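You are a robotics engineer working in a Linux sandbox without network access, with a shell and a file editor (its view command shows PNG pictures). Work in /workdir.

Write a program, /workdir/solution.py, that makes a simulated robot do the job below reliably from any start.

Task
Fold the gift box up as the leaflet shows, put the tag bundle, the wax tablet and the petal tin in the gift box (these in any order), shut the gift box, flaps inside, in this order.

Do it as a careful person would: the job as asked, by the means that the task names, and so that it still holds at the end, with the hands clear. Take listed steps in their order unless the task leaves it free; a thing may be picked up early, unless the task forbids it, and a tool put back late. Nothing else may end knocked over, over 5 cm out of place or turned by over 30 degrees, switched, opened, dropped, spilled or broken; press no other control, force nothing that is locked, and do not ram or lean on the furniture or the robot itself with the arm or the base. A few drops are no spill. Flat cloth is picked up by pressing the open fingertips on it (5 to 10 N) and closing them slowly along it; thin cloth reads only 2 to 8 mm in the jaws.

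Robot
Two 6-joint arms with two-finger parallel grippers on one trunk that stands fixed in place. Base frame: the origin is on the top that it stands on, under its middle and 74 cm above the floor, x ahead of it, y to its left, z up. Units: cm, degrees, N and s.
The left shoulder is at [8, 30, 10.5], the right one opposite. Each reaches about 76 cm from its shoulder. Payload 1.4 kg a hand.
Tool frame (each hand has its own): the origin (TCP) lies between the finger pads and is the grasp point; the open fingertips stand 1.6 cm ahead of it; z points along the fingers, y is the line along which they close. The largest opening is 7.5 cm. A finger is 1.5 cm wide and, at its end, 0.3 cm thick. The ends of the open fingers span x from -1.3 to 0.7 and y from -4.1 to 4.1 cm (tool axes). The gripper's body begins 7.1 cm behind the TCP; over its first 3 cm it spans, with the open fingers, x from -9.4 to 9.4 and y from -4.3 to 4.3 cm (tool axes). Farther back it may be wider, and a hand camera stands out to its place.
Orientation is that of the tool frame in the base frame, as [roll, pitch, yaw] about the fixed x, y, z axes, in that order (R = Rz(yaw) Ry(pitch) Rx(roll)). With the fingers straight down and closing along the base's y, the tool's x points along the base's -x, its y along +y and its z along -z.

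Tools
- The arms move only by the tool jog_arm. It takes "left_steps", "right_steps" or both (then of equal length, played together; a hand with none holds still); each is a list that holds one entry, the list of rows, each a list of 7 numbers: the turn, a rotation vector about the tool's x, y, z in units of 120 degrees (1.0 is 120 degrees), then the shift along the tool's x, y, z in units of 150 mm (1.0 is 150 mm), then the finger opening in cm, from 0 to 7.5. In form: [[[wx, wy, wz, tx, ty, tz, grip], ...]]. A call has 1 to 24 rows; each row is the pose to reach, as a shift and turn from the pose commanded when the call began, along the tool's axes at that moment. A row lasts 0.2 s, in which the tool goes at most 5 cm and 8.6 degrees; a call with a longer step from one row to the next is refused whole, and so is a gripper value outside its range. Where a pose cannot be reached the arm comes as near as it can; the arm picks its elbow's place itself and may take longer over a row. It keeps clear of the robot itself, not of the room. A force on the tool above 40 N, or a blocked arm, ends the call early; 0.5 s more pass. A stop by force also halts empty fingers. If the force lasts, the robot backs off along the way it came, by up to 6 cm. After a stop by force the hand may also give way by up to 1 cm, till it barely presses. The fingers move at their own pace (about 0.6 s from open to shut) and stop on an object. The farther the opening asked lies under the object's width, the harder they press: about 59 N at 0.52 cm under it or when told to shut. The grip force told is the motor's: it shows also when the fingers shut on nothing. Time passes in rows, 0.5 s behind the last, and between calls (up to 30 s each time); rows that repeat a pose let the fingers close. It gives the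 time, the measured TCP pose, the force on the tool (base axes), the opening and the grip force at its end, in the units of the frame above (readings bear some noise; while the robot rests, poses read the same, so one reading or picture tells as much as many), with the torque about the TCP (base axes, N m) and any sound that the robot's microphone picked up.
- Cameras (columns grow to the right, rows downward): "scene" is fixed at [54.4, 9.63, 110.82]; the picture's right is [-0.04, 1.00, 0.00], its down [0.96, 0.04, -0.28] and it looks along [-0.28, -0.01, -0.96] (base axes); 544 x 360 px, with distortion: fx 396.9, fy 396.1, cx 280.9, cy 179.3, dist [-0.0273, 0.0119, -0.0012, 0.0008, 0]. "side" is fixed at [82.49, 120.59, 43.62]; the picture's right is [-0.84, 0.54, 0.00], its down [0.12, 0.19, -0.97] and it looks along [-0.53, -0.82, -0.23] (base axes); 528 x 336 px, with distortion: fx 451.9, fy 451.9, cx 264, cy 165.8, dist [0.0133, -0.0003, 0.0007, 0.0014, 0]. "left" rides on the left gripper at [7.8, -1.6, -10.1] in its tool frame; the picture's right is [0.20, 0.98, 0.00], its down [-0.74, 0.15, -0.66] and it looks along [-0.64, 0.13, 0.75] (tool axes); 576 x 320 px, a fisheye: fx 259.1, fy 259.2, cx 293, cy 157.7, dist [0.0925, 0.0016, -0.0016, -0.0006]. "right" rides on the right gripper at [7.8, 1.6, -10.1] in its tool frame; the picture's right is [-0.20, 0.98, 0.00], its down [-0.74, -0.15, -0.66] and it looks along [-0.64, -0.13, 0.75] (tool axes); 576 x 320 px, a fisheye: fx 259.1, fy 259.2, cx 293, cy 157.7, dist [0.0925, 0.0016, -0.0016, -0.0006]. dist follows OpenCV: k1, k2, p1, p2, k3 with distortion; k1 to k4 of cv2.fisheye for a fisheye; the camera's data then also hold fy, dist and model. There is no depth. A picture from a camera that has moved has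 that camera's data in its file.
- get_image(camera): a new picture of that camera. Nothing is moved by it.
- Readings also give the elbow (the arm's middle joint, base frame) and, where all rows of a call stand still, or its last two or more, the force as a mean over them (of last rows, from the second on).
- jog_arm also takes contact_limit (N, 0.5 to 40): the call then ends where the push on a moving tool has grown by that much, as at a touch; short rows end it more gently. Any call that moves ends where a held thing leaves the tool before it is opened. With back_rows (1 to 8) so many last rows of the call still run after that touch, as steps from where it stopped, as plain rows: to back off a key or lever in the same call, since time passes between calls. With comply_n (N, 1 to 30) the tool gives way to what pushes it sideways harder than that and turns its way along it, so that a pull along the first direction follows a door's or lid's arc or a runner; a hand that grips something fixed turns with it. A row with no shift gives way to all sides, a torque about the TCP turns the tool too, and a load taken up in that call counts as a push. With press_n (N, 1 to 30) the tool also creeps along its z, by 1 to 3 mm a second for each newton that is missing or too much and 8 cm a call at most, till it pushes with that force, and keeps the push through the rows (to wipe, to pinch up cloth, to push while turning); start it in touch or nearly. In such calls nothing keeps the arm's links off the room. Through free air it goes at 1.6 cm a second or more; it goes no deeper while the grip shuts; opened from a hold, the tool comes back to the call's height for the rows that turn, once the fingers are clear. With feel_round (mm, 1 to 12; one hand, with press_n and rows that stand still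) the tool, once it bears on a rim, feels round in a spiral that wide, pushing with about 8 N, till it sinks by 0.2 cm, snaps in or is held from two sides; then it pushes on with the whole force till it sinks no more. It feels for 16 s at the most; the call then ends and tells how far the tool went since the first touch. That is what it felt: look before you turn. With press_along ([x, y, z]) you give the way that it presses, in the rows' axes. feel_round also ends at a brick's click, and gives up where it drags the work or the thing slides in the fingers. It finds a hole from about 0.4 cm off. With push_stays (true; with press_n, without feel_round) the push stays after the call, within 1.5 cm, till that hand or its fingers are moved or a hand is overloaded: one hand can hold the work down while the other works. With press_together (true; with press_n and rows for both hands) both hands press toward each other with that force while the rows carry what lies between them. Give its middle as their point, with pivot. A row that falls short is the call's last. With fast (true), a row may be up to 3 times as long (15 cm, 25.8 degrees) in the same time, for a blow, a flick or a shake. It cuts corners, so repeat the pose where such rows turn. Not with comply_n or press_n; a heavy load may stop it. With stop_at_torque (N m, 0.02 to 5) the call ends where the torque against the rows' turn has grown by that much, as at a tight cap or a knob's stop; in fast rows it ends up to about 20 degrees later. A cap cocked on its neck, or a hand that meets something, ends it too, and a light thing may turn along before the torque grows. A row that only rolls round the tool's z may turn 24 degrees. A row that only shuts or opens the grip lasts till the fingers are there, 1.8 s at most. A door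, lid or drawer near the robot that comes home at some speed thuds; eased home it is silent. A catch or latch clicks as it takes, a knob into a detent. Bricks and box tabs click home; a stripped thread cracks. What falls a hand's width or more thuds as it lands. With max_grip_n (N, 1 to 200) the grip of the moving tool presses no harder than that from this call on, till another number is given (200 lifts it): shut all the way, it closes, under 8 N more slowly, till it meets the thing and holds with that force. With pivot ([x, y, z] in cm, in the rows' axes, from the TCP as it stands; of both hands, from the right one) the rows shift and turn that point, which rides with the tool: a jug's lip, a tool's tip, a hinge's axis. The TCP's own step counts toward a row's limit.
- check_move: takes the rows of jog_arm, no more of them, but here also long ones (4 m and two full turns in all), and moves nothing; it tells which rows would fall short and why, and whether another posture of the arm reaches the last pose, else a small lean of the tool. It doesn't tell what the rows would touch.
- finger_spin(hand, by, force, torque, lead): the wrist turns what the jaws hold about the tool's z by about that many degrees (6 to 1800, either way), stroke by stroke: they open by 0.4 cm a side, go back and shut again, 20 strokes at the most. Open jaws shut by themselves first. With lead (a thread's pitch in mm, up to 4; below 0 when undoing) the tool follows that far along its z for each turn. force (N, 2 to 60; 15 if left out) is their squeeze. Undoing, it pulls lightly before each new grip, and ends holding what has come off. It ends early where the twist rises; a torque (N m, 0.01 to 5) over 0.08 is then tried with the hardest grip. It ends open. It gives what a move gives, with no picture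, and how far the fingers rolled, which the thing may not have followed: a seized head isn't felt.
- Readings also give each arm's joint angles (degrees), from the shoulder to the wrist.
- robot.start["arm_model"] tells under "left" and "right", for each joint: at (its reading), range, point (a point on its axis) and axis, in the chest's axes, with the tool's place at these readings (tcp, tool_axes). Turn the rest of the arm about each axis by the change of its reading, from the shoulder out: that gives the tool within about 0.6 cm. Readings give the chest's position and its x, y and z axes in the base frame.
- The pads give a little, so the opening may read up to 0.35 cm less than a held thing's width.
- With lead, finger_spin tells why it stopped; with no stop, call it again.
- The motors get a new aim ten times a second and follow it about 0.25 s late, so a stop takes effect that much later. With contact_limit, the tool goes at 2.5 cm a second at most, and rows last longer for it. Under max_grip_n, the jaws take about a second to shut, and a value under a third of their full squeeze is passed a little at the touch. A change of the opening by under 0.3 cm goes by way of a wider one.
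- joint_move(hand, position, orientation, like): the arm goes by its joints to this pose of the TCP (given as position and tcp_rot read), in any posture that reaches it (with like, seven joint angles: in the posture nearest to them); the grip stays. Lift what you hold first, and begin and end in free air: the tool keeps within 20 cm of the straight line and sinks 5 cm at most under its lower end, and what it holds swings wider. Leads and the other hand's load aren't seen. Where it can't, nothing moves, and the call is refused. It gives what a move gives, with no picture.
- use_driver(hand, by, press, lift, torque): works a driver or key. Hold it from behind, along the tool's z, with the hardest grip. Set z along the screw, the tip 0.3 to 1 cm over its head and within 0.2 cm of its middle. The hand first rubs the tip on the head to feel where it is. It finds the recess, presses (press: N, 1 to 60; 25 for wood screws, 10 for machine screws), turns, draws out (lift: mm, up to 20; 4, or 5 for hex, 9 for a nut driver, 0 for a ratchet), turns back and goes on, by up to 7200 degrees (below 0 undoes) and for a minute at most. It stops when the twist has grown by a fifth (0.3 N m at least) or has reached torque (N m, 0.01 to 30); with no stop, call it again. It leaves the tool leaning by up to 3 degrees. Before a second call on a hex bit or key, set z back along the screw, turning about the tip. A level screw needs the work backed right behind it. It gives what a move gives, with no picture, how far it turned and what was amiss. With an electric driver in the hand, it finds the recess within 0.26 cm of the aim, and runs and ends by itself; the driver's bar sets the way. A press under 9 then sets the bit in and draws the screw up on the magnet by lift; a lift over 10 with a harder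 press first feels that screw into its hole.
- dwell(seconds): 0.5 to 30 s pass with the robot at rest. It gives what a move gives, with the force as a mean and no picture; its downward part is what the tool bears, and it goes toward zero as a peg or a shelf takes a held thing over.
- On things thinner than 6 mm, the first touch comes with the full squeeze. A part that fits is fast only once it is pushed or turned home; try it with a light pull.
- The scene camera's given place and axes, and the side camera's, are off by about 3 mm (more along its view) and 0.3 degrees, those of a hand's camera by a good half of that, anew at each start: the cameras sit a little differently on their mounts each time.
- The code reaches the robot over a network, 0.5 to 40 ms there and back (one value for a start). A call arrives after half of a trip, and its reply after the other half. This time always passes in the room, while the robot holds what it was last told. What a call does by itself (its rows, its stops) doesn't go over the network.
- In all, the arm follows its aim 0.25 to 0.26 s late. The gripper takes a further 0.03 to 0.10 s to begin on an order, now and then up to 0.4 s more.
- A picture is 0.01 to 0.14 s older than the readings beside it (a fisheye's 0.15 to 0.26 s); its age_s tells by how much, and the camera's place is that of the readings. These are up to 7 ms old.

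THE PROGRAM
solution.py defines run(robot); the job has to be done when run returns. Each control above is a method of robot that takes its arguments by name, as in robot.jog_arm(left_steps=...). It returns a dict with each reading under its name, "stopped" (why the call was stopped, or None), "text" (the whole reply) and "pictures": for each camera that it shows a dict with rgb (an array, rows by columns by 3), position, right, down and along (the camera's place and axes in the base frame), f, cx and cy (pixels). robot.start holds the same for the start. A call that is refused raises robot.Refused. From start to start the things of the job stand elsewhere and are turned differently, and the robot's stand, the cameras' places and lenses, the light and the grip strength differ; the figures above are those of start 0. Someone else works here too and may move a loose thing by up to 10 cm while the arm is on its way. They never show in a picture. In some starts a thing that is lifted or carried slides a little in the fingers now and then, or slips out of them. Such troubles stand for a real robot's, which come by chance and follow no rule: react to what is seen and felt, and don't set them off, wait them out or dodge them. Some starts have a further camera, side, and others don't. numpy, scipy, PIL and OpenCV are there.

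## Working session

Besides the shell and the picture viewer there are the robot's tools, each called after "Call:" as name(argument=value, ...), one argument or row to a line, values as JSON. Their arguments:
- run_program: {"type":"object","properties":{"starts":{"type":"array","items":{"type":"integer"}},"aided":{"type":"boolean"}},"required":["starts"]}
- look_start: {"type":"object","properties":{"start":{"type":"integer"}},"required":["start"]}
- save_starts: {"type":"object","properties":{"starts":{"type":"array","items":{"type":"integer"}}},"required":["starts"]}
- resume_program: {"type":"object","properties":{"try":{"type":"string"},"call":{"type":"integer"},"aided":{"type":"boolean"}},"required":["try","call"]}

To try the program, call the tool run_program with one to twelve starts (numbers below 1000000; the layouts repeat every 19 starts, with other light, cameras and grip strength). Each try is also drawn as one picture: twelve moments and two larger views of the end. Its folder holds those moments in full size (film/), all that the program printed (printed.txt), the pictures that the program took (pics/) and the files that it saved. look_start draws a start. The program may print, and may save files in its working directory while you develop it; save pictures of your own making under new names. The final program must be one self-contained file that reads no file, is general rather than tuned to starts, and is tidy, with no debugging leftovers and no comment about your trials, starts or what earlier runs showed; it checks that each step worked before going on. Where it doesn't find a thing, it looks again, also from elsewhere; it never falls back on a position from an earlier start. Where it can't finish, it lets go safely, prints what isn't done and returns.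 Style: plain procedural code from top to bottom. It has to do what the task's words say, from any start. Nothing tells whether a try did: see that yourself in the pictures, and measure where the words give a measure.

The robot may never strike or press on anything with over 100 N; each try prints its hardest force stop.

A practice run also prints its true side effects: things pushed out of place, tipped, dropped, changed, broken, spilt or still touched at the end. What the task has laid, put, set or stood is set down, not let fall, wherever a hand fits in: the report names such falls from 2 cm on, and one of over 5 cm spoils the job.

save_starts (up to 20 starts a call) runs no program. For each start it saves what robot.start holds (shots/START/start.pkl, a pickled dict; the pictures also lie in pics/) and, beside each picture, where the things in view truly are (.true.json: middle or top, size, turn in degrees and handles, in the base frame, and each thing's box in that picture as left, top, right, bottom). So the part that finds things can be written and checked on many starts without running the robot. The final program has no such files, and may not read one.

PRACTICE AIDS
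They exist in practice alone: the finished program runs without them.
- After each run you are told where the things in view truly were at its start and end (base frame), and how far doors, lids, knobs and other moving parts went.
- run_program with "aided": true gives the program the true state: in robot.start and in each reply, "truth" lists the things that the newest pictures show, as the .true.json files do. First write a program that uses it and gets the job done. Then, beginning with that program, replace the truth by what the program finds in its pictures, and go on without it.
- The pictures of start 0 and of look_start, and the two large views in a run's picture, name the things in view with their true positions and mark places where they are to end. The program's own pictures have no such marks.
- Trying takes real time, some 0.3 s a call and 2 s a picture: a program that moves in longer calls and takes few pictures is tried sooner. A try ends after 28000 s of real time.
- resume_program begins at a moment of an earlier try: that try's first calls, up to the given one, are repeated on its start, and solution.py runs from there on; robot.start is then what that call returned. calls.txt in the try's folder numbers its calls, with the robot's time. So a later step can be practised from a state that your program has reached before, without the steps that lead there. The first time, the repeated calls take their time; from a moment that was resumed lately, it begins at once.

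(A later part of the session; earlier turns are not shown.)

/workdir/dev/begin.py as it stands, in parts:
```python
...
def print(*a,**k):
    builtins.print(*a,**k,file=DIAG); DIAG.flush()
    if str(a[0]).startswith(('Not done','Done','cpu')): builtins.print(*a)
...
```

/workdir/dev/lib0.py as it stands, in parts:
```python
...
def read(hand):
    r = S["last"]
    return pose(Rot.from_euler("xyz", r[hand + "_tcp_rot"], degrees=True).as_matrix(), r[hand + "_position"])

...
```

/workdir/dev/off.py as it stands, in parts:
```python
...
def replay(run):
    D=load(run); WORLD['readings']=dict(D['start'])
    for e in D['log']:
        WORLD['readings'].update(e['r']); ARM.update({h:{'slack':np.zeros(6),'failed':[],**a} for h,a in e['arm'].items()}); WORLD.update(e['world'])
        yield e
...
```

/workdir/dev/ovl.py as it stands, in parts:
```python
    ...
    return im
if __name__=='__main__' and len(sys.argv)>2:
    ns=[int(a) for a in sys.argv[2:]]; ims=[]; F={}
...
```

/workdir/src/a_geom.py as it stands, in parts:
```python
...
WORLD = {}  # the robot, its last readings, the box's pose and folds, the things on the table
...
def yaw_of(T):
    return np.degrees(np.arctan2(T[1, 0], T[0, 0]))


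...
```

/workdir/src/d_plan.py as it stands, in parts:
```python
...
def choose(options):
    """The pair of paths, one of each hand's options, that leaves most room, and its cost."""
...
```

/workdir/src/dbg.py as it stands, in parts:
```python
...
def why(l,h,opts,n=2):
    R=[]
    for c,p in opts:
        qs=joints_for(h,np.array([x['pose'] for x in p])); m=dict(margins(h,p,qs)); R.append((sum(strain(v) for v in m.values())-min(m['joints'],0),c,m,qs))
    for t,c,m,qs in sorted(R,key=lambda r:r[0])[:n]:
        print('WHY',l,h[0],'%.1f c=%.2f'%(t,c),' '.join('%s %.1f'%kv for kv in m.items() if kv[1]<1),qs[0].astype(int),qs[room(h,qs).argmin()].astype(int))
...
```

```bash
cd /workdir && cat src/c_see.py
```

```text
# ---------------------------------------------------------------- the box and the cameras

# The box's frame: origin under the middle of its floor, x to the front wall, y to the left side, z up.
CARD = 0.3
FRONT, FLANK, HEIGHT = 6.25, 9.15, 4.3
THINGS = {"tag bundle": (8.0, 4.8, 1.6), "wax tablet": (6.2, 3.8, 1.6), "petal tin": (4.6, 4.6, 1.7)}
# Corners of a finger (y from its pad outward) and of half the gripper's body, as the hand's own camera sees them.
FINGER_CORNERS = np.array([[0.3, 0, 1.6], [-0.6, 0, 1.6], [-0.6, 0.4, 1.6], [0.6, 0, -6.5], [0.6, 2.2, -4.2], [0.6, 2.2, -6.5], [-9, 0, -5], [-3, 2.2, -3]])
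PALM_CORNERS = np.array([[0.8, 0, -6.4], [0.8, 4.5, -6.4], [0.8, 4.5, -12], [0.8, 0, -12]])


def mirrored(half):
    return half + [(x, -y) for x, y in half[::-1]]


def cut_pattern():
    """For each panel: its parent, a point and the direction of its crease, and its outline when flat."""
    panels = {
        "floor": (None, (0, 0), (1, 0), mirrored([(FRONT, FLANK), (-FRONT, FLANK)])),
        "front": ("floor", (FRONT, 0), (0, -1), mirrored([(10.55, 9.3), (FRONT, 9.3)])),
        "top": ("front", (10.55, 0), (0, -1), mirrored([(11.25, 8.85), (10.55, 8.85)])),
        "inner": ("top", (11.25, 0), (0, -1),
                  mirrored([(15.22, 3.4), (15.5, 3.6), (15.5, 6.5), (15.22, 6.7), (15.22, 8.65), (11.25, 8.85)])),
        "back": ("floor", (-FRONT, 0), (0, 1), mirrored([(-FRONT, 9.3), (-10.55, 9.3)])),
        "lid": ("back", (-10.55, 0), (0, 1), mirrored([(-10.55, 8.7), (-22.1, 8.7)])),
        "flap": ("lid", (-22.1, 0), (0, 1), mirrored([(-22.1, 8.1), (-25.48, 7.0)])),
    }
    for s in (1, -1):
        for name, parent, point, axis, outline in (
            ("side", "floor", (0, FLANK * s), (s, 0), [(5.9, FLANK), (5.9, 13.45), (-5.9, 13.45), (-5.9, FLANK)]),
            ("front ear", ("side", s), (5.9, 0), (0, -1), [(11.4, 9.6), (11.4, 12.2), (9.5, 13.2), (5.9, 13.2), (5.9, 9.6)]),
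            ("back ear", ("side", s), (-5.9, 0), (0, 1), [(-5.9, 9.6), (-5.9, 13.2), (-9, 13.2), (-10.8, 12.2), (-10.8, 9.6)]),
            ("wing", "lid", (0, 8.7 * s), (s, 0),
             [(-11.1, 8.7), (-11.8, 10.1), (-13.3, 11.35), (-15.2, 12.08), (-20.1, 12.08), (-21.25, 8.7)]),
        ):
            panels[name, s] = (parent, point, axis, [(x, y * s) for x, y in outline])
    return panels


PANELS = cut_pattern()


def panel_poses(folds):
    poses = {}
    for name, (parent, point, axis, _) in PANELS.items():
        poses[name] = poses.get(parent, np.eye(4)) @ about([*point, CARD / 2], [*axis, 0], folds.get(name, 0))
    return poses


def panel_map():
    """The flat blank at a pixel a millimetre, with its origin in the middle: the number of the panel there, or -1."""
    numbers = np.full((641, 641), -1, np.int32)
    for number, panel in enumerate(PANELS.values()):
        cv2.fillPoly(numbers, [np.int32(np.round(np.array(panel[3]) * 160 + 5120))], number, shift=4)
    return numbers


def panel_at(x, y):
    return PANEL_MAP[tuple((np.clip(10 * part, -320, 320) + 320.5).astype(int) for part in (y, x))]


def rim_points():
    """Points along the flat panels' outlines: the number of their panel, their place, and the way out of the panel."""
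    rows = []
    for number, panel in enumerate(PANELS.values()):
        corners = np.array([[x, y, CARD / 2] for x, y in panel[3]])
        for a, b in zip(corners, np.roll(corners, -1, 0)):
            count, out = round(np.linalg.norm(b - a) / 0.45), unit(np.cross(b - a, UP) * cv2.contourArea(np.float32(panel[3]), True))
            rows += [(number, a + (b - a) * (k + 0.5) / count, out) for k in range(count)]
    return map(np.array, zip(*rows))


def panel_grid(number, outline):
    """Points all over a flat panel."""
    x, y = np.mgrid[-26:16:0.7, -14:14:0.7]
    inside = panel_at(x, y) == number
    return np.array([[*spot, CARD / 2] for spot in [*zip(x[inside], y[inside]), *outline, *RIM[RIM_PANEL == number, :2]]])


PANEL_MAP = panel_map()
RIM_PANEL, RIM, RIM_OUT = rim_points()
IS_CUT = panel_at(*(RIM + 0.14 * RIM_OUT).T[:2]) < 0
GRIDS = {name: panel_grid(number, panel[3]) for number, (name, panel) in enumerate(PANELS.items())}


@functools.lru_cache(4)
def folded_rim(folds):
    poses = np.array(list(panel_poses(dict(folds)).values()))
    return poses, np.einsum("nij,nj->ni", poses[RIM_PANEL, :3, :3], RIM) + poses[RIM_PANEL, :3, 3]


def box_rim():
    """Where the panels and the points of their rims are."""
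    poses, points = folded_rim(tuple(WORLD["folds"].items()))
    return WORLD["box"] @ poses, apply(WORLD["box"], points)


def given_camera(picture):
    R = np.column_stack([picture["right"], picture["down"], picture["along"]])
    return pose(Rotation.from_matrix(R).as_matrix(), picture["position"])


def place_camera(picture, slack=np.zeros(6)):
    """Note where a picture was truly taken from, given the slack in the joints at that moment."""
    name, picture["slack"] = picture["camera"], slack
    if name in HANDS:
        picture["pose"] = true_pose(name, picture["joints"] + slack - ARM[name]["slack"]) @ ARM[name]["mount"] @ nudge(ARM[name]["errors"][9:])
    else:
        picture["pose"] = given_camera(picture) @ nudge(WORLD["slip"])


def project(picture, points):
    c = (np.asarray(points, float) - picture["pose"][:3, 3]) @ picture["pose"][:3, :3]
    k = picture.get("dist", np.zeros(5))
    if picture.get("model") == "fisheye":
        r = np.hypot(c[..., 0], c[..., 1]) + 1e-9
        t = np.arctan2(r, c[..., 2])
        t2 = np.minimum(t * t, 2.5)
        scale = t * (1 + t2 * (k[0] + t2 * (k[1] + t2 * (k[2] + t2 * k[3])))) / r
        x, y = c[..., 0] * scale, c[..., 1] * scale
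    else:
        a, b = c[..., 0] / c[..., 2], c[..., 1] / c[..., 2]
        r2 = np.minimum(a * a + b * b, 2.0)
        scale = 1 + r2 * (k[0] + r2 * (k[1] + r2 * k[4]))
        x = a * scale + 2 * k[2] * a * b + k[3] * (r2 + 2 * a * a)
        y = b * scale + k[2] * (r2 + 2 * b * b) + 2 * k[3] * a * b
    return np.stack([picture["f"] * x + picture["cx"], picture.get("fy", picture["f"]) * y + picture["cy"]], -1)


def sample(image, pixels):
    pixels = pixels.astype(np.float32)
    return cv2.remap(image, pixels[..., 0], pixels[..., 1], cv2.INTER_LINEAR, borderMode=cv2.BORDER_CONSTANT)


def develop(picture, camera):
    """Add to a picture what the measurements need: how green each pixel is, and the arm's posture."""
    smooth = cv2.GaussianBlur(picture["rgb"].astype(np.float32), (0, 0), 0.7)
    excess = np.maximum(smooth[..., 1] - smooth[..., 0], 0)
    green = excess / (smooth[..., 1] + smooth[..., 0] + 12)
    green /= np.median(green[green > 0.12]) if (green > 0.12).any() else 1.0
    picture = dict(picture, camera=camera, smooth=smooth, green=np.minimum(green, 1),
                   cues=np.dstack([np.minimum(green, 1) / 0.7, np.log(excess + 3) / 0.4]))
    if camera in HANDS:
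        tool = given_camera(picture) @ inverse(ARM[camera]["mount"])
        picture["joints"] = solve_chain(camera, tool) - PLAY * ARM[camera]["lead"] / FRICTION
    place_camera(picture)
    picture["clear"] = not_robot(picture)
    picture["card"] = cv2.resize((2 * picture["green"] - 1) * picture["clear"], None, fx=0.5, fy=0.5, interpolation=cv2.INTER_AREA)
    return picture


def not_robot(picture):
    """1 on the pixels that the robot does not hide."""
    name, camera, mask = picture["camera"], picture["pose"], np.ones(picture["green"].shape, np.float32)
    balls = np.vstack([MAST] + [arm_balls(hand, read_joints(hand), ARM[hand]["grip"]) for hand in HANDS if hand != name])
    circle = turn(UP, np.arange(0, 360, 30))[:, :, 0]
    for *centre, radius in balls:
        ray = centre - camera[:3, 3]
        if ray @ camera[:3, 2] > radius:
            ring = centre + (radius + 1.0) * circle @ facing(ray, camera[:3, 0]).T
            cv2.fillPoly(mask, [np.int32(project(picture, ring))], 0)
    for s in (1, -1) * (name in HANDS):
        finger = (FINGER_CORNERS + [0, WORLD["readings"][name + "_width"] / 2, 0]) * [1, s, 1]
        for corners in (finger, PALM_CORNERS * [1, s, 1]):
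            cv2.fillPoly(mask, [cv2.convexHull(np.int32(project(picture, apply(camera @ inverse(ARM[name]["mount"]), corners))))], 0)
    return cv2.erode(mask, np.ones((13, 13)) if name in HANDS else np.ones((3, 3)), borderValue=0)


def look(camera):
    return develop(note(WORLD["robot"].get_image(camera=camera))["pictures"][camera], camera)


def expected_edges(picture):
    """The rim points that should show in a picture, as a step from the card to the background or as a brown cut between green on both sides.
    For each: its number, pixel and normal, the length it stands for, and how far along the normal to find green twice, no green, and the edge."""
    camera, (poses, points) = picture["pose"], box_rim()
    pixels = project(picture, points)
    index = np.flatnonzero(sample(picture["clear"], pixels[None])[0] > 0.5)
    rays, axes = points[index] - camera[:3, 3], poses[RIM_PANEL[index], :3, :3]
    distance, out = np.linalg.norm(rays, axis=1), np.einsum("nij,nj->ni", axes, RIM_OUT[index])
    along = np.cross(axes[..., 2], out)
    aside = np.cross(rays, along)
    aside /= np.linalg.norm(aside, axis=1, keepdims=True)
    half = CARD / 2 * np.abs((axes[..., 2] * aside).sum(1)) * picture["f"] / distance
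    probes = rays + np.multiply.outer([-1, 0, 1], ((half + 1.5) * distance / picture["f"])[:, None] * aside)
    eyes = np.float32(apply(inverse(poses), camera[:3, 3]).T[..., None, None])
    ways = np.float32(np.tensordot(poses[:, :3, :3].T, probes, (1, 2)))
    depth = (np.float32([0, CARD])[:, None, None, None] - eyes[2]) / (ways[2] + 1e-9)
    hit = (panel_at(eyes[0] + depth * ways[0], eyes[1] + depth * ways[1]) == np.arange(len(poses))[:, None, None]) & (depth > 0)
    hidden = (hit[:, :, 1] & (depth[:, :, 1] < 1 - 0.5 / distance) & (np.arange(len(poses))[:, None] != RIM_PANEL[index])).any((0, 1))
    (before, _, beyond), cut = hit.any((0, 1)), IS_CUT[index] & ((out * rays).sum(1) < 0)
    step, line = before != beyond, before & beyond & cut & (half > 0.35)
    ahead = project(picture, points[index] + 0.45 * along) - pixels[index]
    length = np.linalg.norm(ahead, axis=1) + 1e-9
    normals = ahead[:, ::-1] * [-1, 1] * (np.where(before, 1, -1) / length)[:, None]
    inside = np.where(cut, -half, half) - 3
    offsets = np.where(line, [-half - 4, half + 4, 0 * half, 0 * half], [inside, inside, half + 2.5, half]).T
    index, pixels, normals, length, offsets = (part[(step | line) & ~hidden] for part in (index, pixels[index], normals, length, offsets))
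    crowding = np.maximum(0, 1 - cdist(pixels, pixels) / 6) @ length / 6
    return index, pixels, normals, length / np.maximum(crowding, 1), offsets


def edge_strength(picture, spots, normals, offsets):
    """How much the picture looks like the expected edges, 0 to 1, when each is moved to each of its spots."""
    a, b, c = (sample(picture["cues"], spots + (normals * offsets[:, k, None])[:, None]) for k in range(3))
    step, line = np.moveaxis(np.minimum(a, b) - c, 2, 0)
    return np.where(offsets[:, 1:2] > offsets[:, :1], line, step).clip(0, 1)


def agreement(picture):
    """How many pixels of the expected edges the picture bears out, and how many there are: of all, and of the outline alone."""
    index, pixels, normals, length, offsets = expected_edges(picture)
    spots = pixels[:, None] + np.array([[-1], [0], [1]]) * normals[:, None] * (2 if picture["camera"] in HANDS else 0.5)
    seen = edge_strength(picture, spots, normals, offsets).max(1) if len(index) else 0
    return np.array([[(part * seen).sum(), part.sum()] for part in (length, length * (offsets[:, 0] == offsets[:, 1]))])


def find_edges(picture, reach):
    """Look across the expected edges, `reach` pixels each way: the rim points whose edge is found, where, their normals and weights."""
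    index, pixels, normals, length, offsets = expected_edges(picture)
    if len(index) == 0:
        return index, pixels, normals, length
    tried, each, line = np.arange(-reach, reach + 0.01, 0.5), np.arange(len(index)), offsets[:, 1:2] > offsets[:, :1]
    spots = pixels[:, None] + tried[:, None] * normals[:, None]
    inner, outer = (sample(picture["smooth"], spots + (normals * np.where(line, side * (offsets[:, 1:2] - 3), offsets[:, 3:] + side))[:, None])
                    for side in (-0.5, 0.5))
    peaks = np.where(line, 200 + (inner + outer) @ [1, -1, 0], (outer - inner) @ [0.7, 0.15, 0.15])
    score = (edge_strength(picture, spots, normals, offsets) > 0.7) * peaks * np.exp(-0.5 * (tried / reach) ** 2)
    best = np.clip(score.argmax(1), 1, len(tried) - 2)
    for _ in range(6):
        best = np.clip(best + peaks[each[:, None], best[:, None] + [-1, 0, 1]].argmax(1) - 1, 1, len(tried) - 2)
    a, b, c = peaks[each, best - 1], peaks[each, best], peaks[each, best + 1]
    offset = tried[best] + 0.5 * np.clip(0.5 * (a - c) / np.minimum(a - 2 * b + c, -1e-6), -1, 1)
    found = score.max(1) > 2
    return index[found], (pixels + offset[:, None] * normals)[found], normals[found], length[found] / 12


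def fit_outline(pictures, adopt, guess, prior, spread, slack, reaches):
    """Tune values, which adopt(values) puts into effect, and the slack in the joints at each hand's picture,
    till the box's rims lie on their edges in the pictures."""
    slacks = np.ravel([picture["slack"] for picture in pictures if picture["camera"] in HANDS])
    values, prior, spread = np.r_[guess, slacks], np.r_[prior, 0 * slacks], np.r_[spread, 0 * slacks + slack]

    def apply_values(x):
        adopt(x[:len(guess)])
        each = iter(x[len(guess):].reshape(-1, 6))
        for picture in pictures:
            place_camera(picture, next(each) if picture["camera"] in HANDS else np.zeros(6))

    def misses(x):
        apply_values(x)
        points = box_rim()[1]
        return np.concatenate([((project(picture, points[index]) - pixels) * normals).sum(1)
                               for picture, (index, pixels, normals, _) in zip(pictures, edges)])

    for reach in reaches:
        apply_values(values)
        spans = [reach if picture["camera"] in HANDS else max(2, reach / 3) for picture in pictures]
        edges = list(map(find_edges, pictures, spans))
        noise = np.repeat(spans, [len(found[0]) for found in edges]) / 3
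        miss, trust = misses(values), np.concatenate([found[3] for found in edges]) / noise ** 2
        J = np.array([(misses(values + 0.01 * e) - miss) / 0.01 for e in np.eye(len(values))]).T
        change = np.zeros(len(values))
        for ease in (2, 1.4, 1, 1, 1):
            weight = trust / (1 + ((miss + J @ change) / noise / ease) ** 2) ** 2
            H = J.T @ (J * weight[:, None]) + np.diag(spread ** -2.0)
            change = -np.linalg.solve(H, J.T @ (weight * miss) + (values - prior) / spread ** 2)
        values = values + change
    apply_values(values)


def overlap(picture):
    """How many more pixels of card than of background the picture shows within the box's outline."""
    pixels, mask = np.int32(8 * project(picture, box_rim()[1]) - 4), np.zeros_like(picture["card"])
    for number in range(len(PANELS)):
        cv2.fillPoly(mask, [pixels[RIM_PANEL == number]], 4, shift=4)
    return np.vdot(mask, picture["card"])


def climb(merit, best, strides):
    """Three values near the given ones with the highest merit."""
    for stride in strides:
        best = max((best + stride * np.array(way) for way in itertools.product((0, 1, -1), repeat=3)), key=merit)
    return best


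def search_box(pictures, turns):
    """Lay the box roughly over its area in the pictures: from where it was, or, turned, from the largest green patch in the last one."""
    def merit(x):
        WORLD["box"] = on_table(x[0], x[1], 3 * x[2])
        return sum(overlap(picture) / (8 if picture["camera"] in HANDS else 1) for picture in pictures)

    grid, (x, y), yaw = np.arange(-60, 80, 0.5), WORLD["box"][:2, 3], yaw_of(WORLD["box"])
    card = from_above(pictures[-1], pictures[-1]["green"], np.eye(4), grid, grid) > 0.5
    _, _, sizes, middles = cv2.connectedComponentsWithStats(np.uint8(card))
    middle, own = grid[0] + middles[np.argmax([0, *sizes[1:, 4]])] / 2, apply(inverse(WORLD["box"]), box_rim()[1].mean(0))
    starts = sorted((np.r_[middle - (turn(UP, yaw + more) @ own)[:2], (yaw + more) / 3] for more in turns), key=merit)[-len(turns) // 4:]
    merit(max((climb(merit, start, (3, 2, 2, 1, 1, 0.5, 0.25)) for start in [np.r_[x, y, yaw / 3], *starts]), key=merit))


def rough_wrist_offsets(hand, pictures):
    """The wrist's offsets that lay the blank best over its area in the pictures."""
    def merit(offsets):
        set_errors(hand, np.r_[0, 0, 0, offsets, np.zeros(9)])
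        for picture in pictures:
            place_camera(picture)
        return sum(map(overlap, pictures))

    return np.r_[0, 0, 0, climb(merit, np.zeros(3), (4, 4, 2, 2, 1, 1, 0.5)), np.zeros(9)]


ERROR_SPREAD = np.r_[0.4, 0.4, 0.4, 4, 2, 4, [0.25] * 3, [0.15] * 6]
DROOP = -0.4 * np.eye(15)[8]  # the error to be expected: the tool hangs lower than it reads


def fit_calibration(pictures):
    """Find both arms' errors, the scene camera's slip and the blank's pose from pictures of the flat blank."""
    def adopt(x):
        set_errors("left", x[:15])
        set_errors("right", x[15:30])
        WORLD.update(slip=x[30:36], box=on_table(*x[36:]))

    place = np.r_[WORLD["box"][:2, 3], yaw_of(WORLD["box"])]
    rough = [rough_wrist_offsets(hand, [p for p in pictures if p["camera"] == hand]) for hand in HANDS]
    spread = np.r_[ERROR_SPREAD, ERROR_SPREAD, 0.3, 0.3, 0.6, [0.3] * 3, 3, 3, 5]
    fit_outline(pictures, adopt, np.r_[rough[0], rough[1], np.zeros(6), place], np.r_[DROOP, DROOP, np.zeros(6), place], spread, 0.3, (24, 16, 12, 8, 5, 4))


def from_above(picture, image, frame, xs, ys):
    """An image of the picture, resampled on a grid of a frame's x-y plane."""
    x, y = np.meshgrid(xs, ys)
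    return sample(image, project(picture, apply(frame, np.stack([x, y, 0 * x], -1))))


def find_table(picture):
    """The table's front edge as a frame whose x points off the table, and whether floor is seen beyond each of its sides."""
    grid = np.arange(-80, 80.01, 0.25)
    colour = from_above(picture, picture["smooth"], np.eye(4), grid, grid)
    card = from_above(picture, picture["green"], np.eye(4), grid, grid) > 0.2
    tint = (colour[..., 0] - colour[..., 2]) / (colour[..., 0] + colour[..., 2] + 10)
    around = (cv2.dilate(np.uint8(card), np.ones((41, 41))) > 0) & ~card
    usable = cv2.erode(~card * from_above(picture, picture["clear"], np.eye(4), grid, grid), np.ones((3, 3)))
    unlike = np.clip((tint - np.median(tint[around])) / 0.16, 0, 1)
    maps = np.float32(np.dstack([usable * unlike, usable * (1 - unlike)]))

    def turned(yaw):
        return cv2.warpAffine(maps, cv2.getRotationMatrix2D((len(grid) // 2,) * 2, float(yaw), 1), maps.shape[:2])

    def edge_at(yaw, width):
        floor, top = np.moveaxis(turned(yaw), 2, 0)
        steps = (top[:, :-2 * width] * floor[:, 2 * width:] - floor[:, :-2 * width] * top[:, 2 * width:]).sum(0)
        steps[grid[width:-width] < max(15, heading(yaw) @ WORLD["box"][:3, 3] - 5)] = 0
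        return steps.max(), yaw, grid[width + steps.argmax()]

    yaw = max(edge_at(yaw_of(WORLD["box"]) + change, 5) for change in range(-60, 61, 2))[1]
    _, yaw, distance = max(edge_at(yaw + change, 2) for change in np.arange(-2.5, 2.6, 0.25))
    floor = turned(yaw)[:, (grid > distance - 45) & (grid < distance - 3), 0] > 0.8
    is_open = {s: floor[s * grid > 25].sum() / 16 > 180 for s in (1, -1)}
    distance -= 2.5 * max(0, heading(yaw) @ picture["position"] - distance) / picture["position"][2]
    return on_table(*distance * heading(yaw)[:2], yaw), is_open
```

```bash
cd /workdir && cat src/dbg.py dev/begin.py dev/all.py dev/dry.py; ls dev; cat dev/sub.py
```

```text
import pickle, time, os
np.set_printoptions(precision=2, suppress=True, linewidth=170)
LOG=[]; TRUTH={}; OBS=[]
def note(reply):
    WORLD["readings"].update(reply)
    WORLD["clicks"] = WORLD.get("clicks",0) + str(reply.get("heard")).count("click")
    if reply.get("truth"): TRUTH.update({x["name"]:x for x in reply["truth"]})
    LOG.append({"n":len(LOG)+1+WORLD.get("n0",0),"r":reply,"arm":{h:dict(ARM[h]) for h in ARM},"world":{k:(dict(v) if isinstance(v,dict) else v) for k,v in WORLD.items() if k not in("robot","readings")}})
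    extra=[l for l in reply["text"].split("\n") if not l.startswith(("time","left_","right_","chest","left joints","right joints","stops so far","hardest press","taken","every row"))]
    if extra: print("   [%d]"%LOG[-1]["n"],"; ".join(extra).replace("out of reach, approached as far as the arm can","short")[:200])
    return reply
SHORT = {"right front ear": "FE+", "left front ear": "FE-", "right back ear": "BE+", "left back ear": "BE-", "right side": "S+", "left side": "S-", "front wall": "FW", "wall top": "WT", "inner wall": "IW", "back wall": "BW", "lid": "LID", "lid flap": "FLAP", "right lid wing": "W+", "left lid wing": "W-"}
PIV={'back wall':(-6.25,0),'front wall':(6.25,0),'left side':(0,-9.15),'right side':(0,9.15)}
def true_box(truth=None):
    t={x['name']:x for x in (truth or WORLD["readings"].get("truth",[]))}; a=[];b=[]
    for n,p in PIV.items():
        if 'gift box '+n in t: a.append(complex(*p)); b.append(complex(*t['gift box '+n]['pivot'][:2]))
    if len(a)<2:
        if 'gift box' in t: return on_table(*t['gift box']['centre'][:2],t['gift box']['yaw']-90)
        return WORLD["box"]
    a=np.array(a);b=np.array(b); r=np.sum((b-b.mean())*np.conj(a-a.mean())); r/=abs(r); c=b.mean()-r*a.mean()
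    return on_table(c.real,c.imag,np.degrees(np.angle(r)))
TOLD={}
def tell(label,*hands,full=False):
    t={x["name"]:x for x in WORLD["readings"].get("truth",[])}
    B=true_box(); D=inverse(WORLD["box"])@B
    out="[%d] %s:"%(len(LOG)+WORLD.get("n0",0),label)
    if max(abs(D[0,3]),abs(D[1,3]),abs(yaw_of(D))/6)>0.12: out+=" box(%.1f %.1f %.1f)"%(D[0,3],D[1,3],yaw_of(D))
    if "gift box" in t and t["gift box"]["tilt"]: out+=" tilt%g"%t["gift box"]["tilt"]
    for n,s in SHORT.items():
        if "gift box "+n in t:
            a=t["gift box "+n]["now"]
            if abs(a-(0 if full else TOLD.get(s,0)))>0.9: out+=" %s=%.0f"%(s,a); TOLD[s]=a
    for h in hands:
        f=lambda v:"(%s)"%" ".join("%.1f"%x for x in v)
        p=apply(inverse(B)@where(h),TIP)
        out+=" | %s tip%s d%s F%s"%(h[0],f(p),f(p-apply(inverse(B)@aimed(h),TIP)),"(%.0f %.0f %.0f)"%tuple(B[:3,:3].T@WORLD["readings"][h+"_wrist_force"]))
        if 0.05<WORLD["readings"][h+"_width"]<7.3: out+=" w%.2f"%WORLD["readings"][h+"_width"]
    print(out)
def save_state(name):
    pickle.dump({"arm":ARM,"world":{k:v for k,v in WORLD.items() if k not in("robot","readings")},"n":len(LOG)+WORLD.get("n0",0)},open("state_%s.pkl"%name,"wb"))
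    print("STATE",name,"at call",len(LOG)+WORLD.get("n0",0))
def load_state(robot,blob):
    import base64
    d=pickle.loads(base64.b64decode(blob))
    ARM.update({h:{"failed":[],"slack":np.zeros(6),**a} for h,a in d["arm"].items()}); WORLD.update(d["world"]); WORLD.update(robot=robot,readings=dict(robot.start),n0=d["n"])
def dump(robot):
    pickle.dump({"log":LOG,"obs":OBS,"start":robot.start},open("log.pkl","wb"))
def chk(label,hand,Ts,grip,other=None,ogrip=0):
    q=joints_for(hand,np.reshape(Ts,(-1,4,4))); o=OTHER[hand]
    oq=ARM[o]['aim'] if other is None else joints_for(o,other)
    b=arm_balls(hand,q,grip)
    print("%s: room %.0f self %.1f other %.1f/%.1f table %.1f"%(label,room(hand,q).min(),self_gap(hand,q,grip),gap(b,arm_balls(o,oq,ogrip)),gap(arm_balls(hand,q,grip,False),arm_balls(o,oq,ogrip,False)),(b[:,4:HAND,2]-b[:,4:HAND,3]).min()),q[room(hand,q).argmin()].round(0))
TRUE_NAME={"right front ear":("front ear",1),"left front ear":("front ear",-1),"right back ear":("back ear",1),"left back ear":("back ear",-1),"right side":("side",1),"left side":("side",-1),"front wall":"front","wall top":"top","inner wall":"inner","back wall":"back","lid":"lid","lid flap":"flap","right lid wing":("wing",1),"left lid wing":("wing",-1)}
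def true_folds():
    return {TRUE_NAME[x["name"][9:]]:x["now"] for x in WORLD["readings"].get("truth",[]) if x["name"][9:] in TRUE_NAME}
def show(label,cost,paths):
    out="PLAN %s %.2f"%(label,cost); bw=[]
    for h,path in (paths or {}).items():
        qs=joints_for(h,np.array([p["pose"] for p in path])); bw.append(both_ways(h,path))
        T=inverse(WORLD["box"])@path[min(1,len(path)-1)]["pose"]; z=T[:3,2]
        out+=" | %s az%.0f dip%.0f cam%.0f"%(h[0],np.degrees(np.arctan2(z[1],z[0])),np.degrees(np.arcsin(np.clip(-z[2],-1,1))),yaw_of(T))+"".join(" %s %.1f"%m for m in margins(h,path,qs) if m[1]<1.5)
    if len(bw)==2: out+=" | gap %.1f"%arms_gap(*bw)
    print(out); return paths
def why(l,h,opts,n=2):
    R=[]
    for c,p in opts:
        qs=joints_for(h,np.array([x['pose'] for x in p])); m=dict(margins(h,p,qs)); R.append((sum(strain(v) for v in m.values())-min(m['joints'],0),c,m,qs))
    for t,c,m,qs in sorted(R,key=lambda r:r[0])[:n]:
        print('WHY',l,h[0],'%.1f c=%.2f'%(t,c),' '.join('%s %.1f'%kv for kv in m.items() if kv[1]<1),qs[0].astype(int),qs[room(h,qs).argmin()].astype(int))
NAME={v:SHORT[k] for k,v in TRUE_NAME.items()}
def true_things():
    return {n:shifted(t['foot_top_z'][0]*UP)@on_table(*t['centre'][:2],t['yaw']+90) for n,t in TRUTH.items() if n in THINGS}
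def checked(pictures,loose,expected,before,seen):
    OBS.append({'pics':[p['n'] for p in pictures],'loose':loose,'before':before,'world':{k:expected[k] for k in ('box','folds','things')}})
    out="[%d] see %s%s %.2f"%(pictures[-1]['n'],"" if seen else "UNSEEN ",",".join(NAME.get(k,k[:3]) for k in loose),outline_share(pictures))
    out+="".join(" %s=%.0f"%(NAME[k],WORLD['folds'][k]) for k in loose if k in FOLDS)
    D=inverse(expected['box'])@WORLD['box']
    if np.hypot(*D[:2,3])>0.5 or abs(yaw_of(D))>2: out+=" moved(%.1f %.1f %.1f)"%(D[0,3],D[1,3],yaw_of(D))
    for p in pictures:
        if p['camera'] in HANDS and len(pictures)<4:
            out+=" sl%s(%.1f %.1f %.1f)"%(p['camera'][0],*(WORLD['box'][:3,:3].T@(np.radians(p['slack'])@levers(p['camera'],p['joints']))))
    if TRUTH:
        D=inverse(true_box())@WORLD['box']; out+=" ERR box(%.2f %.2f %.1f)"%(D[0,3],D[1,3],yaw_of(D))
        out+="".join(" %s %.0f/%.0f"%(NAME[k],WORLD['folds'][k],v) for k,v in true_folds().items() if abs(v-WORLD['folds'][k])>5)
        for n,T in true_things().items():
            if n in WORLD['things']:
                D=inverse(T)@WORLD['things'][n]
                if n in loose or np.hypot(*D[:2,3])>0.7: out+=" %s(%.1f %.1f %.0f)"%(n[:3],D[0,3],D[1,3],yaw_of(D))
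    print(out)
import builtins
DIAG=open('diag.txt','w')
def print(*a,**k):
    builtins.print(*a,**k,file=DIAG); DIAG.flush()
    if str(a[0]).startswith(('Not done','Done','cpu')): builtins.print(*a)
_run=run; _survey=survey
def survey(robot):
    if BLOB: load_state(robot,BLOB); resume()
    else: _survey(robot)
    after_survey()
def resume(): pass
def after_survey(): pass
def run(robot):
    t=time.process_time()
    try: _run(robot)
    except Exception as e:
        import traceback; print(traceback.format_exc()); print('Not done: CRASH',repr(e))
    finally: dump(robot); print("cpu %.0f calls %d time %.0f"%(time.process_time()-t,len(LOG),WORLD["readings"]["time"]))
def sync():
    WORLD['box']=true_box(); WORLD['folds']={**WORLD['folds'],**true_folds()}; WORLD['things']={**WORLD['things'],**true_things()}
def wait(t): note(WORLD['robot'].dwell(seconds=t))
_look=look
def look(camera):
    p=_look(camera); p['n']=LOG[-1]['n']; return p
# dry run of the job against an ideal kinematic robot; every step succeeds. usage: dry.py starts...
exec(open('/workdir/dev/lay.py').read())
class R:
    calls=0
    def jog_arm(s,**k):
        r={'text':'time','stopped':None}; s.calls+=1
        for h in HANDS:
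            T=chain(h,ARM[h]['aim'])[0]
            r[h+'_position']=T[:3,3]; r[h+'_tcp_rot']=Rotation.from_matrix(T[:3,:3]).as_euler('xyz',degrees=True); r[h+'_width']=ARM[h]['grip']
        return r
    dwell=jog_arm
def note(r): WORLD['readings'].update(r); return r
tell=lambda *a,**k:None
holds=lambda *a:True
look=lambda c:{'camera':c,'slack':np.zeros(6)}
_perform=perform; LAST={}
def perform(paths):
    p=next(iter(paths.values())); LAST.clear()
    if 'thing' in p[0]: LAST[p[0]['thing']]=p[-3]['pose']@inverse(p[2]['pose'])@WORLD['things'][p[0]['thing']]
    return _perform(paths)
def observe(p,loose,before):
    if LAST: WORLD['things']={**WORLD['things'],**LAST}; LAST.clear()
    WORLD['clicks']=2*is_tray(); WORLD['folds']={k:np.float64(v+np.random.normal(0,1.5)*(k in loose)) for k,v in WORLD['folds'].items()}
    return True
if '-v' not in sys.argv:
    def show(label,cost,paths): print('%s %.1f%s;'%(label.replace('the ','')[:14],cost,next(iter(paths))[0] if paths else ''),end=' ',flush=True)
for s in [int(a) for a in sys.argv[1:] if a.isdigit()]:
    t=time.time(); world(s); WORLD['robot']=R(); retire(); print('== START',s)
    survey=lambda r:None; R.Refused=KeyboardInterrupt; run(WORLD['robot'])
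    print('RESULT',s,'%.0fs'%(time.time()-t),WORLD['robot'].calls,flush=True)
aid.py
all.py
ba.py
begin.py
box.py
cal.py
cam.py
data.py
dry.py
e1.py
e10.py
e11.py
e12.py
e13.py
e14.py
e15.py
e16.py
e17.py
e18.py
e2.py
e3.py
e4.py
e5.py
e6.py
e7.py
e8.py
e9.py
lay.py
lib0.py
mk.sh
mont.py
off.py
ov.py
ovl.py
raw.py
res.py
res2.py
src_v1
src_v2
sub.py
sum.sh
sur.py
t.py
th.py
tl.py
trk.py
trkall.sh
vw.py
def sub(f,a,b,n=1):
    f={'a':'src/a_geom.py','b':'src/b_arm.py','c':'src/c_see.py','d':'src/d_plan.py','e':'src/e_track.py','f':'src/f_fold.py','g':'src/g_job.py'}.get(f,f)
    f=f if f.startswith('/') else '/workdir/'+f
    s=open(f).read(); assert s.count(a)>=1,(f,a); open(f,'w').write(s.replace(a,b) if n==0 else s.replace(a,b,n))
```

```bash
cd /workdir && cp -r src src_ctx8 && grep -vE "^\[[0-9]+\]   [0-9]+:" runs/048_start2/diag.txt | tail -32 | cut -c1-230; echo; grep -vE "^\[[0-9]+\]   [0-9]+:" runs/048_start5/diag.txt | tail -22 | cut -c1-230
```

```text
[197] see  0.98 sll(0.3 0.2 0.4) slr(-0.0 -0.2 0.0) ERR box(0.07 -0.02 0.4)
[214] see FW,WT 0.96 FW=49 WT=6 sll(0.4 0.1 0.6) slr(-0.2 -0.2 -0.5) ERR box(-0.00 0.01 0.5) S+ 91/83
[214] after raise the front wall: FE+=84 FE-=84 BE+=82 BE-=82 S+=83 S-=81 FW=52 WT=1 IW=1
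PLAN crease the front wall's top 2.26 | r az90 dip45 cam-90 palm 0.6 fingers 0.6 | l az-2 dip62 cam178 | gap 2.7
[219] see  0.98 slr(-0.2 0.0 0.2) sll(-0.0 0.1 -0.1) ERR box(-0.07 0.01 0.7)
[238] see WT,IW 0.97 WT=45 IW=13 slr(0.0 0.1 0.5) sll(0.0 0.2 -0.2) ERR box(0.08 0.06 0.4) IW 13/7
[238] after crease the front wall's top: FE+=84 FE-=83 BE+=82 BE-=82 S+=82 S-=81 FW=47 WT=50 IW=7
PLAN lock the inner wall 2.02 | l az-90 dip66 cam90 palm 0.5 fingers 1.4 | r az17 dip50 cam-81 | gap 3.0
[243] see  0.94 sll(-0.0 -0.2 0.4) slr(0.1 0.1 -0.2) ERR box(-0.04 -0.04 -0.2) IW 12/7
   [258] stopped in row 3 (left hand): the held thing left the tool; the commanded pose is now the measured one
   [261] heard: click, click
[269] see FW,WT,IW 0.96 FW=88 WT=78 IW=101 sll(0.1 -0.1 0.6) slr(-0.0 -0.3 -0.5) ERR box(0.06 -0.01 0.3)
[269] after lock the inner wall: FE+=90 FE-=90 BE+=82 BE-=81 S+=89 S-=89 FW=89 WT=80 IW=99
PLAN raise the back wall 1.84 | l az-90 dip75 cam90 | r az2 dip70 cam179 joints 1.2 | gap 21.1
[272] see  0.96 sll(0.0 0.0 0.1) ERR box(0.01 -0.12 0.1)
[282] see BW,LID 0.95 BW=34 LID=1 moved(0.5 -0.1 -0.2) sll(0.1 -0.0 0.3) ERR box(0.04 -0.10 0.4)
[282] after raise the back wall: FE+=90 FE-=90 BE+=84 BE-=84 S+=89 S-=89 FW=89 WT=78 IW=100 BW=35
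PLAN turn a wing in inf
   rehearse [22. -4.] -85 [0.7]
   rehearse [20. -8.] -85 [0.6 0.8]
PLAN move the box within reach 1.18 | r az90 dip75 cam-90 walls 0.6 | l az-2 dip71 cam177 joints 1.5 | gap 12.6
[285] see  0.96 slr(-0.0 0.1 0.2) ERR box(0.07 -0.15 0.2)
[294] see box 0.95 moved(0.2 0.5 -0.0) slr(0.1 -0.1 -0.3) ERR box(0.06 0.14 -0.1)
[294] after move the box within reach: box(-0.1 -0.1 0.1) FE+=90 FE-=90 BE+=83 S+=89 S-=89 FW=89 WT=79 IW=100
PLAN turn a wing in 1.75 | l az-26 dip40 cam-119 joints 1.4 palm 0.3 fingers 1.2 | r az-174 dip75 cam-74 | gap 5.8
[299] see  0.95 sll(0.0 0.2 0.2) slr(-0.1 -0.0 0.1) ERR box(0.11 0.02 0.1)
[314] see W+ 0.93 W+=86 sll(-0.0 0.0 0.2) slr(0.1 -0.2 -0.4) ERR box(0.12 0.11 0.3)
[314] after turn a wing in: FE+=90 FE-=90 BE+=83 S+=89 S-=89 FW=89 WT=79 IW=100 W+=86
PLAN turn a wing in inf
PLAN turn a wing in inf
Not done: could not turn a wing in.
cpu 220 calls 314 time 930

[413] see W- 0.96 W-=87 sll(-0.1 0.0 0.1) slr(0.0 0.2 -0.0) ERR box(0.23 0.14 -0.4) LID 3/-2
[413] after turn a wing in: box(-0.2 -0.1 0.4) FE+=90 FE-=90 BE+=85 S+=89 FW=89 WT=83 IW=96 BW=43 LID=-2 FLAP=-1 W+=85
PLAN turn the flap in inf
   rehearse [22. -4.] -120 [0.7]
PLAN move the box within reach 0.39 | r az90 dip90 cam-90 | l az80 dip71 cam-96 joints 1.5 | gap 25.7
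[416] see  0.98 slr(0.0 0.1 0.0) ERR box(0.12 0.11 -0.3)
[424] see box 0.97 slr(0.1 0.1 -0.2) ERR box(-0.02 0.15 0.2)
[424] after move the box within reach: box(0.0 -0.1 -0.2) FE+=90 BE+=85 S+=89 FW=89 WT=82 IW=97 BW=43 LID=-2 FLAP=-1 W+=85 W-=86
PLAN turn the flap in 1.97 | l az65 dip39 cam-65 joints 1.5 palm 1.4 fingers 1.1 | r az-148 dip62 cam-16 | gap 2.6
[429] see  0.95 sll(-0.1 -0.0 -0.3) slr(0.0 -0.0 0.1) ERR box(0.03 0.02 -0.3)
[444] see FLAP 0.88 FLAP=72 sll(0.1 0.1 0.2) slr(0.3 0.1 -0.5) ERR box(-0.00 0.15 -0.2)
[444] after turn the flap in: box(0.0 -0.2 0.2) FE+=90 BE+=84 S+=89 FW=89 WT=82 IW=97 BW=37 FLAP=72 W+=85 W-=86
PLAN put the tag bundle in inf
   rehearse [20. -8.] 120 [1.]
PLAN move the box within reach 0.43 | r az-90 dip90 cam90 | l az116 dip71 cam-60 joints 1.5 | gap 17.1
[448] see  0.91 slr(0.2 0.2 0.1) ERR box(-0.05 0.12 -0.1)
   resync right [ 0.48  0.12  0.64 -0.23  1.64  0.29]
[458] see box 0.91 moved(0.4 0.5 -0.1) slr(-0.1 0.0 -0.3) ERR box(-0.08 -0.21 0.0)
[458] after move the box within reach: box(0.1 0.2 -0.0) FE-=90 BE+=84 BE-=84 S+=89 S-=89 WT=81 BW=37 FLAP=72 W+=85 W-=86
PLAN put the tag bundle in inf
Not done: could not put the tag bundle in.
cpu 341 calls 458 time 1435
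```

```bash
cd /workdir && cat dev/lay.py dev/off.py; ls runs | tail -8; ls runs/048_start2 | head; ls shots | tr '\n' ' '
```

```text
exec(open('/workdir/dev/off.py').read())
def layout(s):
    th={}
    for f in glob.glob('/workdir/shots/%d/pics/*.true.json'%s):
        for t in json.load(open(f))['things']: th[t['name']]=t
    return true_box(list(th.values())),th
def setup(s):
    st=pickle.load(open('/workdir/shots/%d/start.pkl'%s,'rb'))
    WORLD.update(readings=dict(st), slip=np.zeros(6), folds={}, clicks=0)
    for h in HANDS: set_up_arm(h,st)
    WORLD['box']=layout(s)[0]
    return st
def world(s):
    st=setup(s); WORLD['folds']={n:0. for n in FOLDS}
    WORLD['table'],WORLD['open']=find_table(develop(st['pictures']['scene'],'scene'))
    WORLD['things']={n:on_table(*t['centre'][:2],t['yaw']+90) for n,t in layout(s)[1].items() if n in THINGS}
    set_bounds(); return st
# offline helpers: exec the sources, load runs
import glob,pickle,json,os,sys
for f in ['a_geom','b_arm','c_see']+[os.path.basename(x)[:-3] for x in sorted(glob.glob('/workdir/src/[d-m]_*.py'))]+['dbg']:
    exec(compile(open('/workdir/src/%s.py'%f).read(),f,'exec'))
def load(run):
    d=sorted(glob.glob('/workdir/runs/%s'%run) or glob.glob('/workdir/runs/%s*'%run))[-1]
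    return pickle.load(open(d+'/log.pkl','rb'))
def replay(run):
    D=load(run); WORLD['readings']=dict(D['start'])
    for e in D['log']:
        WORLD['readings'].update(e['r']); ARM.update({h:{'slack':np.zeros(6),'failed':[],**a} for h,a in e['arm'].items()}); WORLD.update(e['world'])
        yield e
def tile(ims,cols,f='/workdir/v/a.png'):
    h=max(i.shape[0] for i in ims);w=max(i.shape[1] for i in ims)
    W=np.zeros((h*((len(ims)+cols-1)//cols),w*cols,3),np.uint8)
    for k,i in enumerate(ims): W[h*(k//cols):,w*(k%cols):][:i.shape[0],:i.shape[1]]=i
    cv2.imwrite(f,W[...,::-1])
047_start0
047_start2
047_start5
047_start7
048_start0
048_start2
048_start5
048_start7
calls.txt
diag.txt
film
film.png
log.pkl
pics
printed.txt
solution.py
0 1 10 11 12 13 14 15 16 17 18 2 3 4 5 6 7 8 9 
```

```bash
cd /workdir && export OMP_NUM_THREADS=1 OPENBLAS_NUM_THREADS=1 && cat > dev/w.py <<'E'
# w.py RUN CALL 'step expr' : why a step has no plan in the state at that call
exec(open('/workdir/dev/off.py').read())
def goto(run,n):
    for e in replay(run):
        if e['n']>=n: break
def whystep(step):
    for o in step['ways']():
        o={h:list(v) for h,v in o.items()}
        for h in o: why(step['label'][:10],h,o[h])
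        print('  ->',choose(o)[0])
if __name__=='__main__' and len(sys.argv)>3:
    goto(sys.argv[1],int(sys.argv[2])); print(WORLD['box'][:2,3],yaw_of(WORLD['box']),WORLD['bounds'],WORLD['open'],{k:v[:2,3] for k,v in WORLD['things'].items()},WORLD['table'][:2,3])
    whystep(eval(sys.argv[3]))
E
python3 dev/w.py 048_start2 314 'LID[1]'; python3 dev/w.py 048_start5 458 'PACK[0]'
```

```text
[20.46 -8.21] -84.88522344121608 (np.float64(-43.401434259882684), np.float64(-39.025894277330515), np.float64(104.42434262438823)) {1: np.True_, -1: np.False_} {'tag bundle': array([ 23.39, -25.34]), 'wax tablet': array([ 1.25, -9.75]), 'petal tin': array([17.25, 41.  ])} [31.11  0.14]
WHY turn a win l 1.9 c=0.32 itself 0.0 palm 0.5 [128 -28 137  54 134  -5] [118 -26 144  36 130 -18]
WHY turn a win l 14.3 c=0.20 itself -0.3 palm 0.5 [136 -24 141  54 141  -5] [124 -24 148  33 137 -23]
WHY turn a win r 0.1 c=0.00  [ 60   0 113  52  91 -40] [ 60   0 113  52  91 -40]
WHY turn a win r 0.1 c=0.00  [ 56  -3 116  55  80 -83] [ 56  -3 116  55  80 -83]
  -> 2.3236017383542067
WHY turn a win r 158.9 c=0.20 joints -29.5 table 0.4 lag -57.2 itself -3.7 palm -4.2 [ 103  128  -99  202  107 -107] [ 103  128  -99  202  107 -107]
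WHY turn a win r 158.9 c=0.32 joints -29.7 table 0.8 lag -56.4 itself -3.3 palm -4.1 [ 101  124  -99  200  106 -121] [ 101  124  -99  200  106 -121]
WHY turn a win l 0.1 c=0.00  [63 21 86 58 99 86] [63 21 86 58 99 86]
WHY turn a win l 0.1 c=0.00  [ 67  21  86  58  80 -78] [ 67  21  86  58  80 -78]
  -> inf
[20. -8.] 119.99999999999999 (np.float64(-43.668626914660834), np.float64(-38.989999999999995), np.float64(91.75)) {1: np.True_, -1: np.False_} {'tag bundle': array([  1. , -14.5]), 'wax tablet': array([ 24.03, -29.99]), 'petal tin': array([25.  , 28.25])} [31.17  0.  ]
WHY put the ta r 27.9 c=0.09 walls 0.6 itself -2.7 fingers 0.5 [111 -13 125  65  89  -2] [ 73  -6 116  67  89 -47]
WHY put the ta r 36.8 c=0.21 joints 0.2 walls -0.4 itself -2.2 fingers 0.5 [111 -13 125  65  89  -2] [ 55 -16 129  65  89 114]
WHY put the ta l 0.2 c=0.00  [ 0  9 76 74 89  0] [ 0  9 76 74 89  0]
WHY put the ta l 0.2 c=0.40  [-19   9  76  74  89   0] [-19   9  76  74  89   0]
  -> inf
WHY put the ta l 1.9 c=0.32 itself 0.0 fingers 0.4 [97 35 65 64 98 30] [97 35 65 64 98 30]
WHY put the ta l 16.6 c=0.62 itself -1.3 fingers 0.2 [101  22  88  42 106  31] [101  22  88  42 106  31]
WHY put the ta r 0.4 c=0.00  [ 0 10 73 76 89  0] [ 0 10 73 76 89  0]
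WHY put the ta r 32.4 c=0.40 walls -8.2 [-19  10  73  76  89   0] [-19  10  73  76  89   0]
  -> 2.8990554701729723
```

View /workdir/runs/048_start5/film.png

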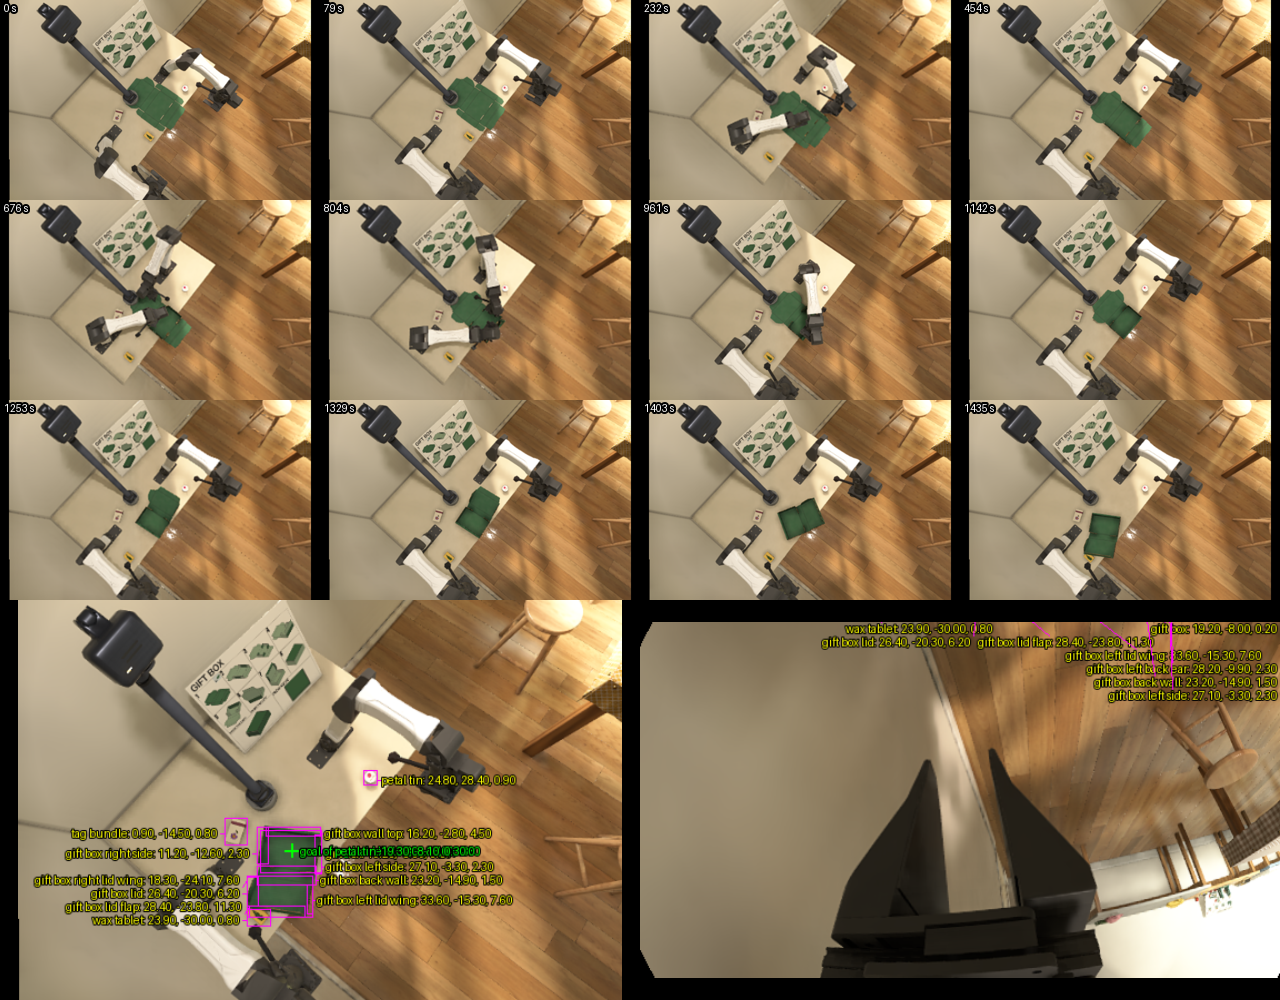

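```bash
cd /workdir && grep -l check_move dev/*.py dev/src_v*/* runs/*/solution.py 2>/dev/null | head; grep -h -i -E "itself|own body|too near|other arm" runs/*/diag.txt runs/*/printed.txt | sed -E 's/[0-9.]+/N/g' | cut -c1-220 | sort | uniq -c | sort -rn | head -8
```

```text
dev/e6.py
runs/002_start0/solution.py
runs/009_start12/solution.py
      8    [N] ['left hand out of reach, approached as far as the arm can: row N (row N: the arm would meet the other arm; short by N cm and N degrees)', 'the right forearm leant on something, up to N N']
      2 PLAN turn a wing in N | l azN dipN camN itself N palm N fingers N | r azN dipN cam-N | gap N
      2 PLAN shut N | r az-N dipN camN joints N itself N | l az-N dipN camN | gap N
      2 PLAN move the tag bundle aside N | r az-N dipN camN itself N | l az-N dipN camN joints N | gap N
      2 PLAN move the box within reach N | l azN dipN camN itself N | r azN dipN cam-N | gap N
      2 PLAN move the box within reach N | l az-N dipN camN itself N palm N | r azN dipN cam-N | gap N
      2    [N] right hand short: row N (row N: the arm would meet the other arm; short by N cm and N degrees); the right forearm leant on something, up to N N
      1 WHY B r N c=N itself N palm -N fingers -N [ -N -N N  N  N   N] [ N -N N  N  N  N]
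```

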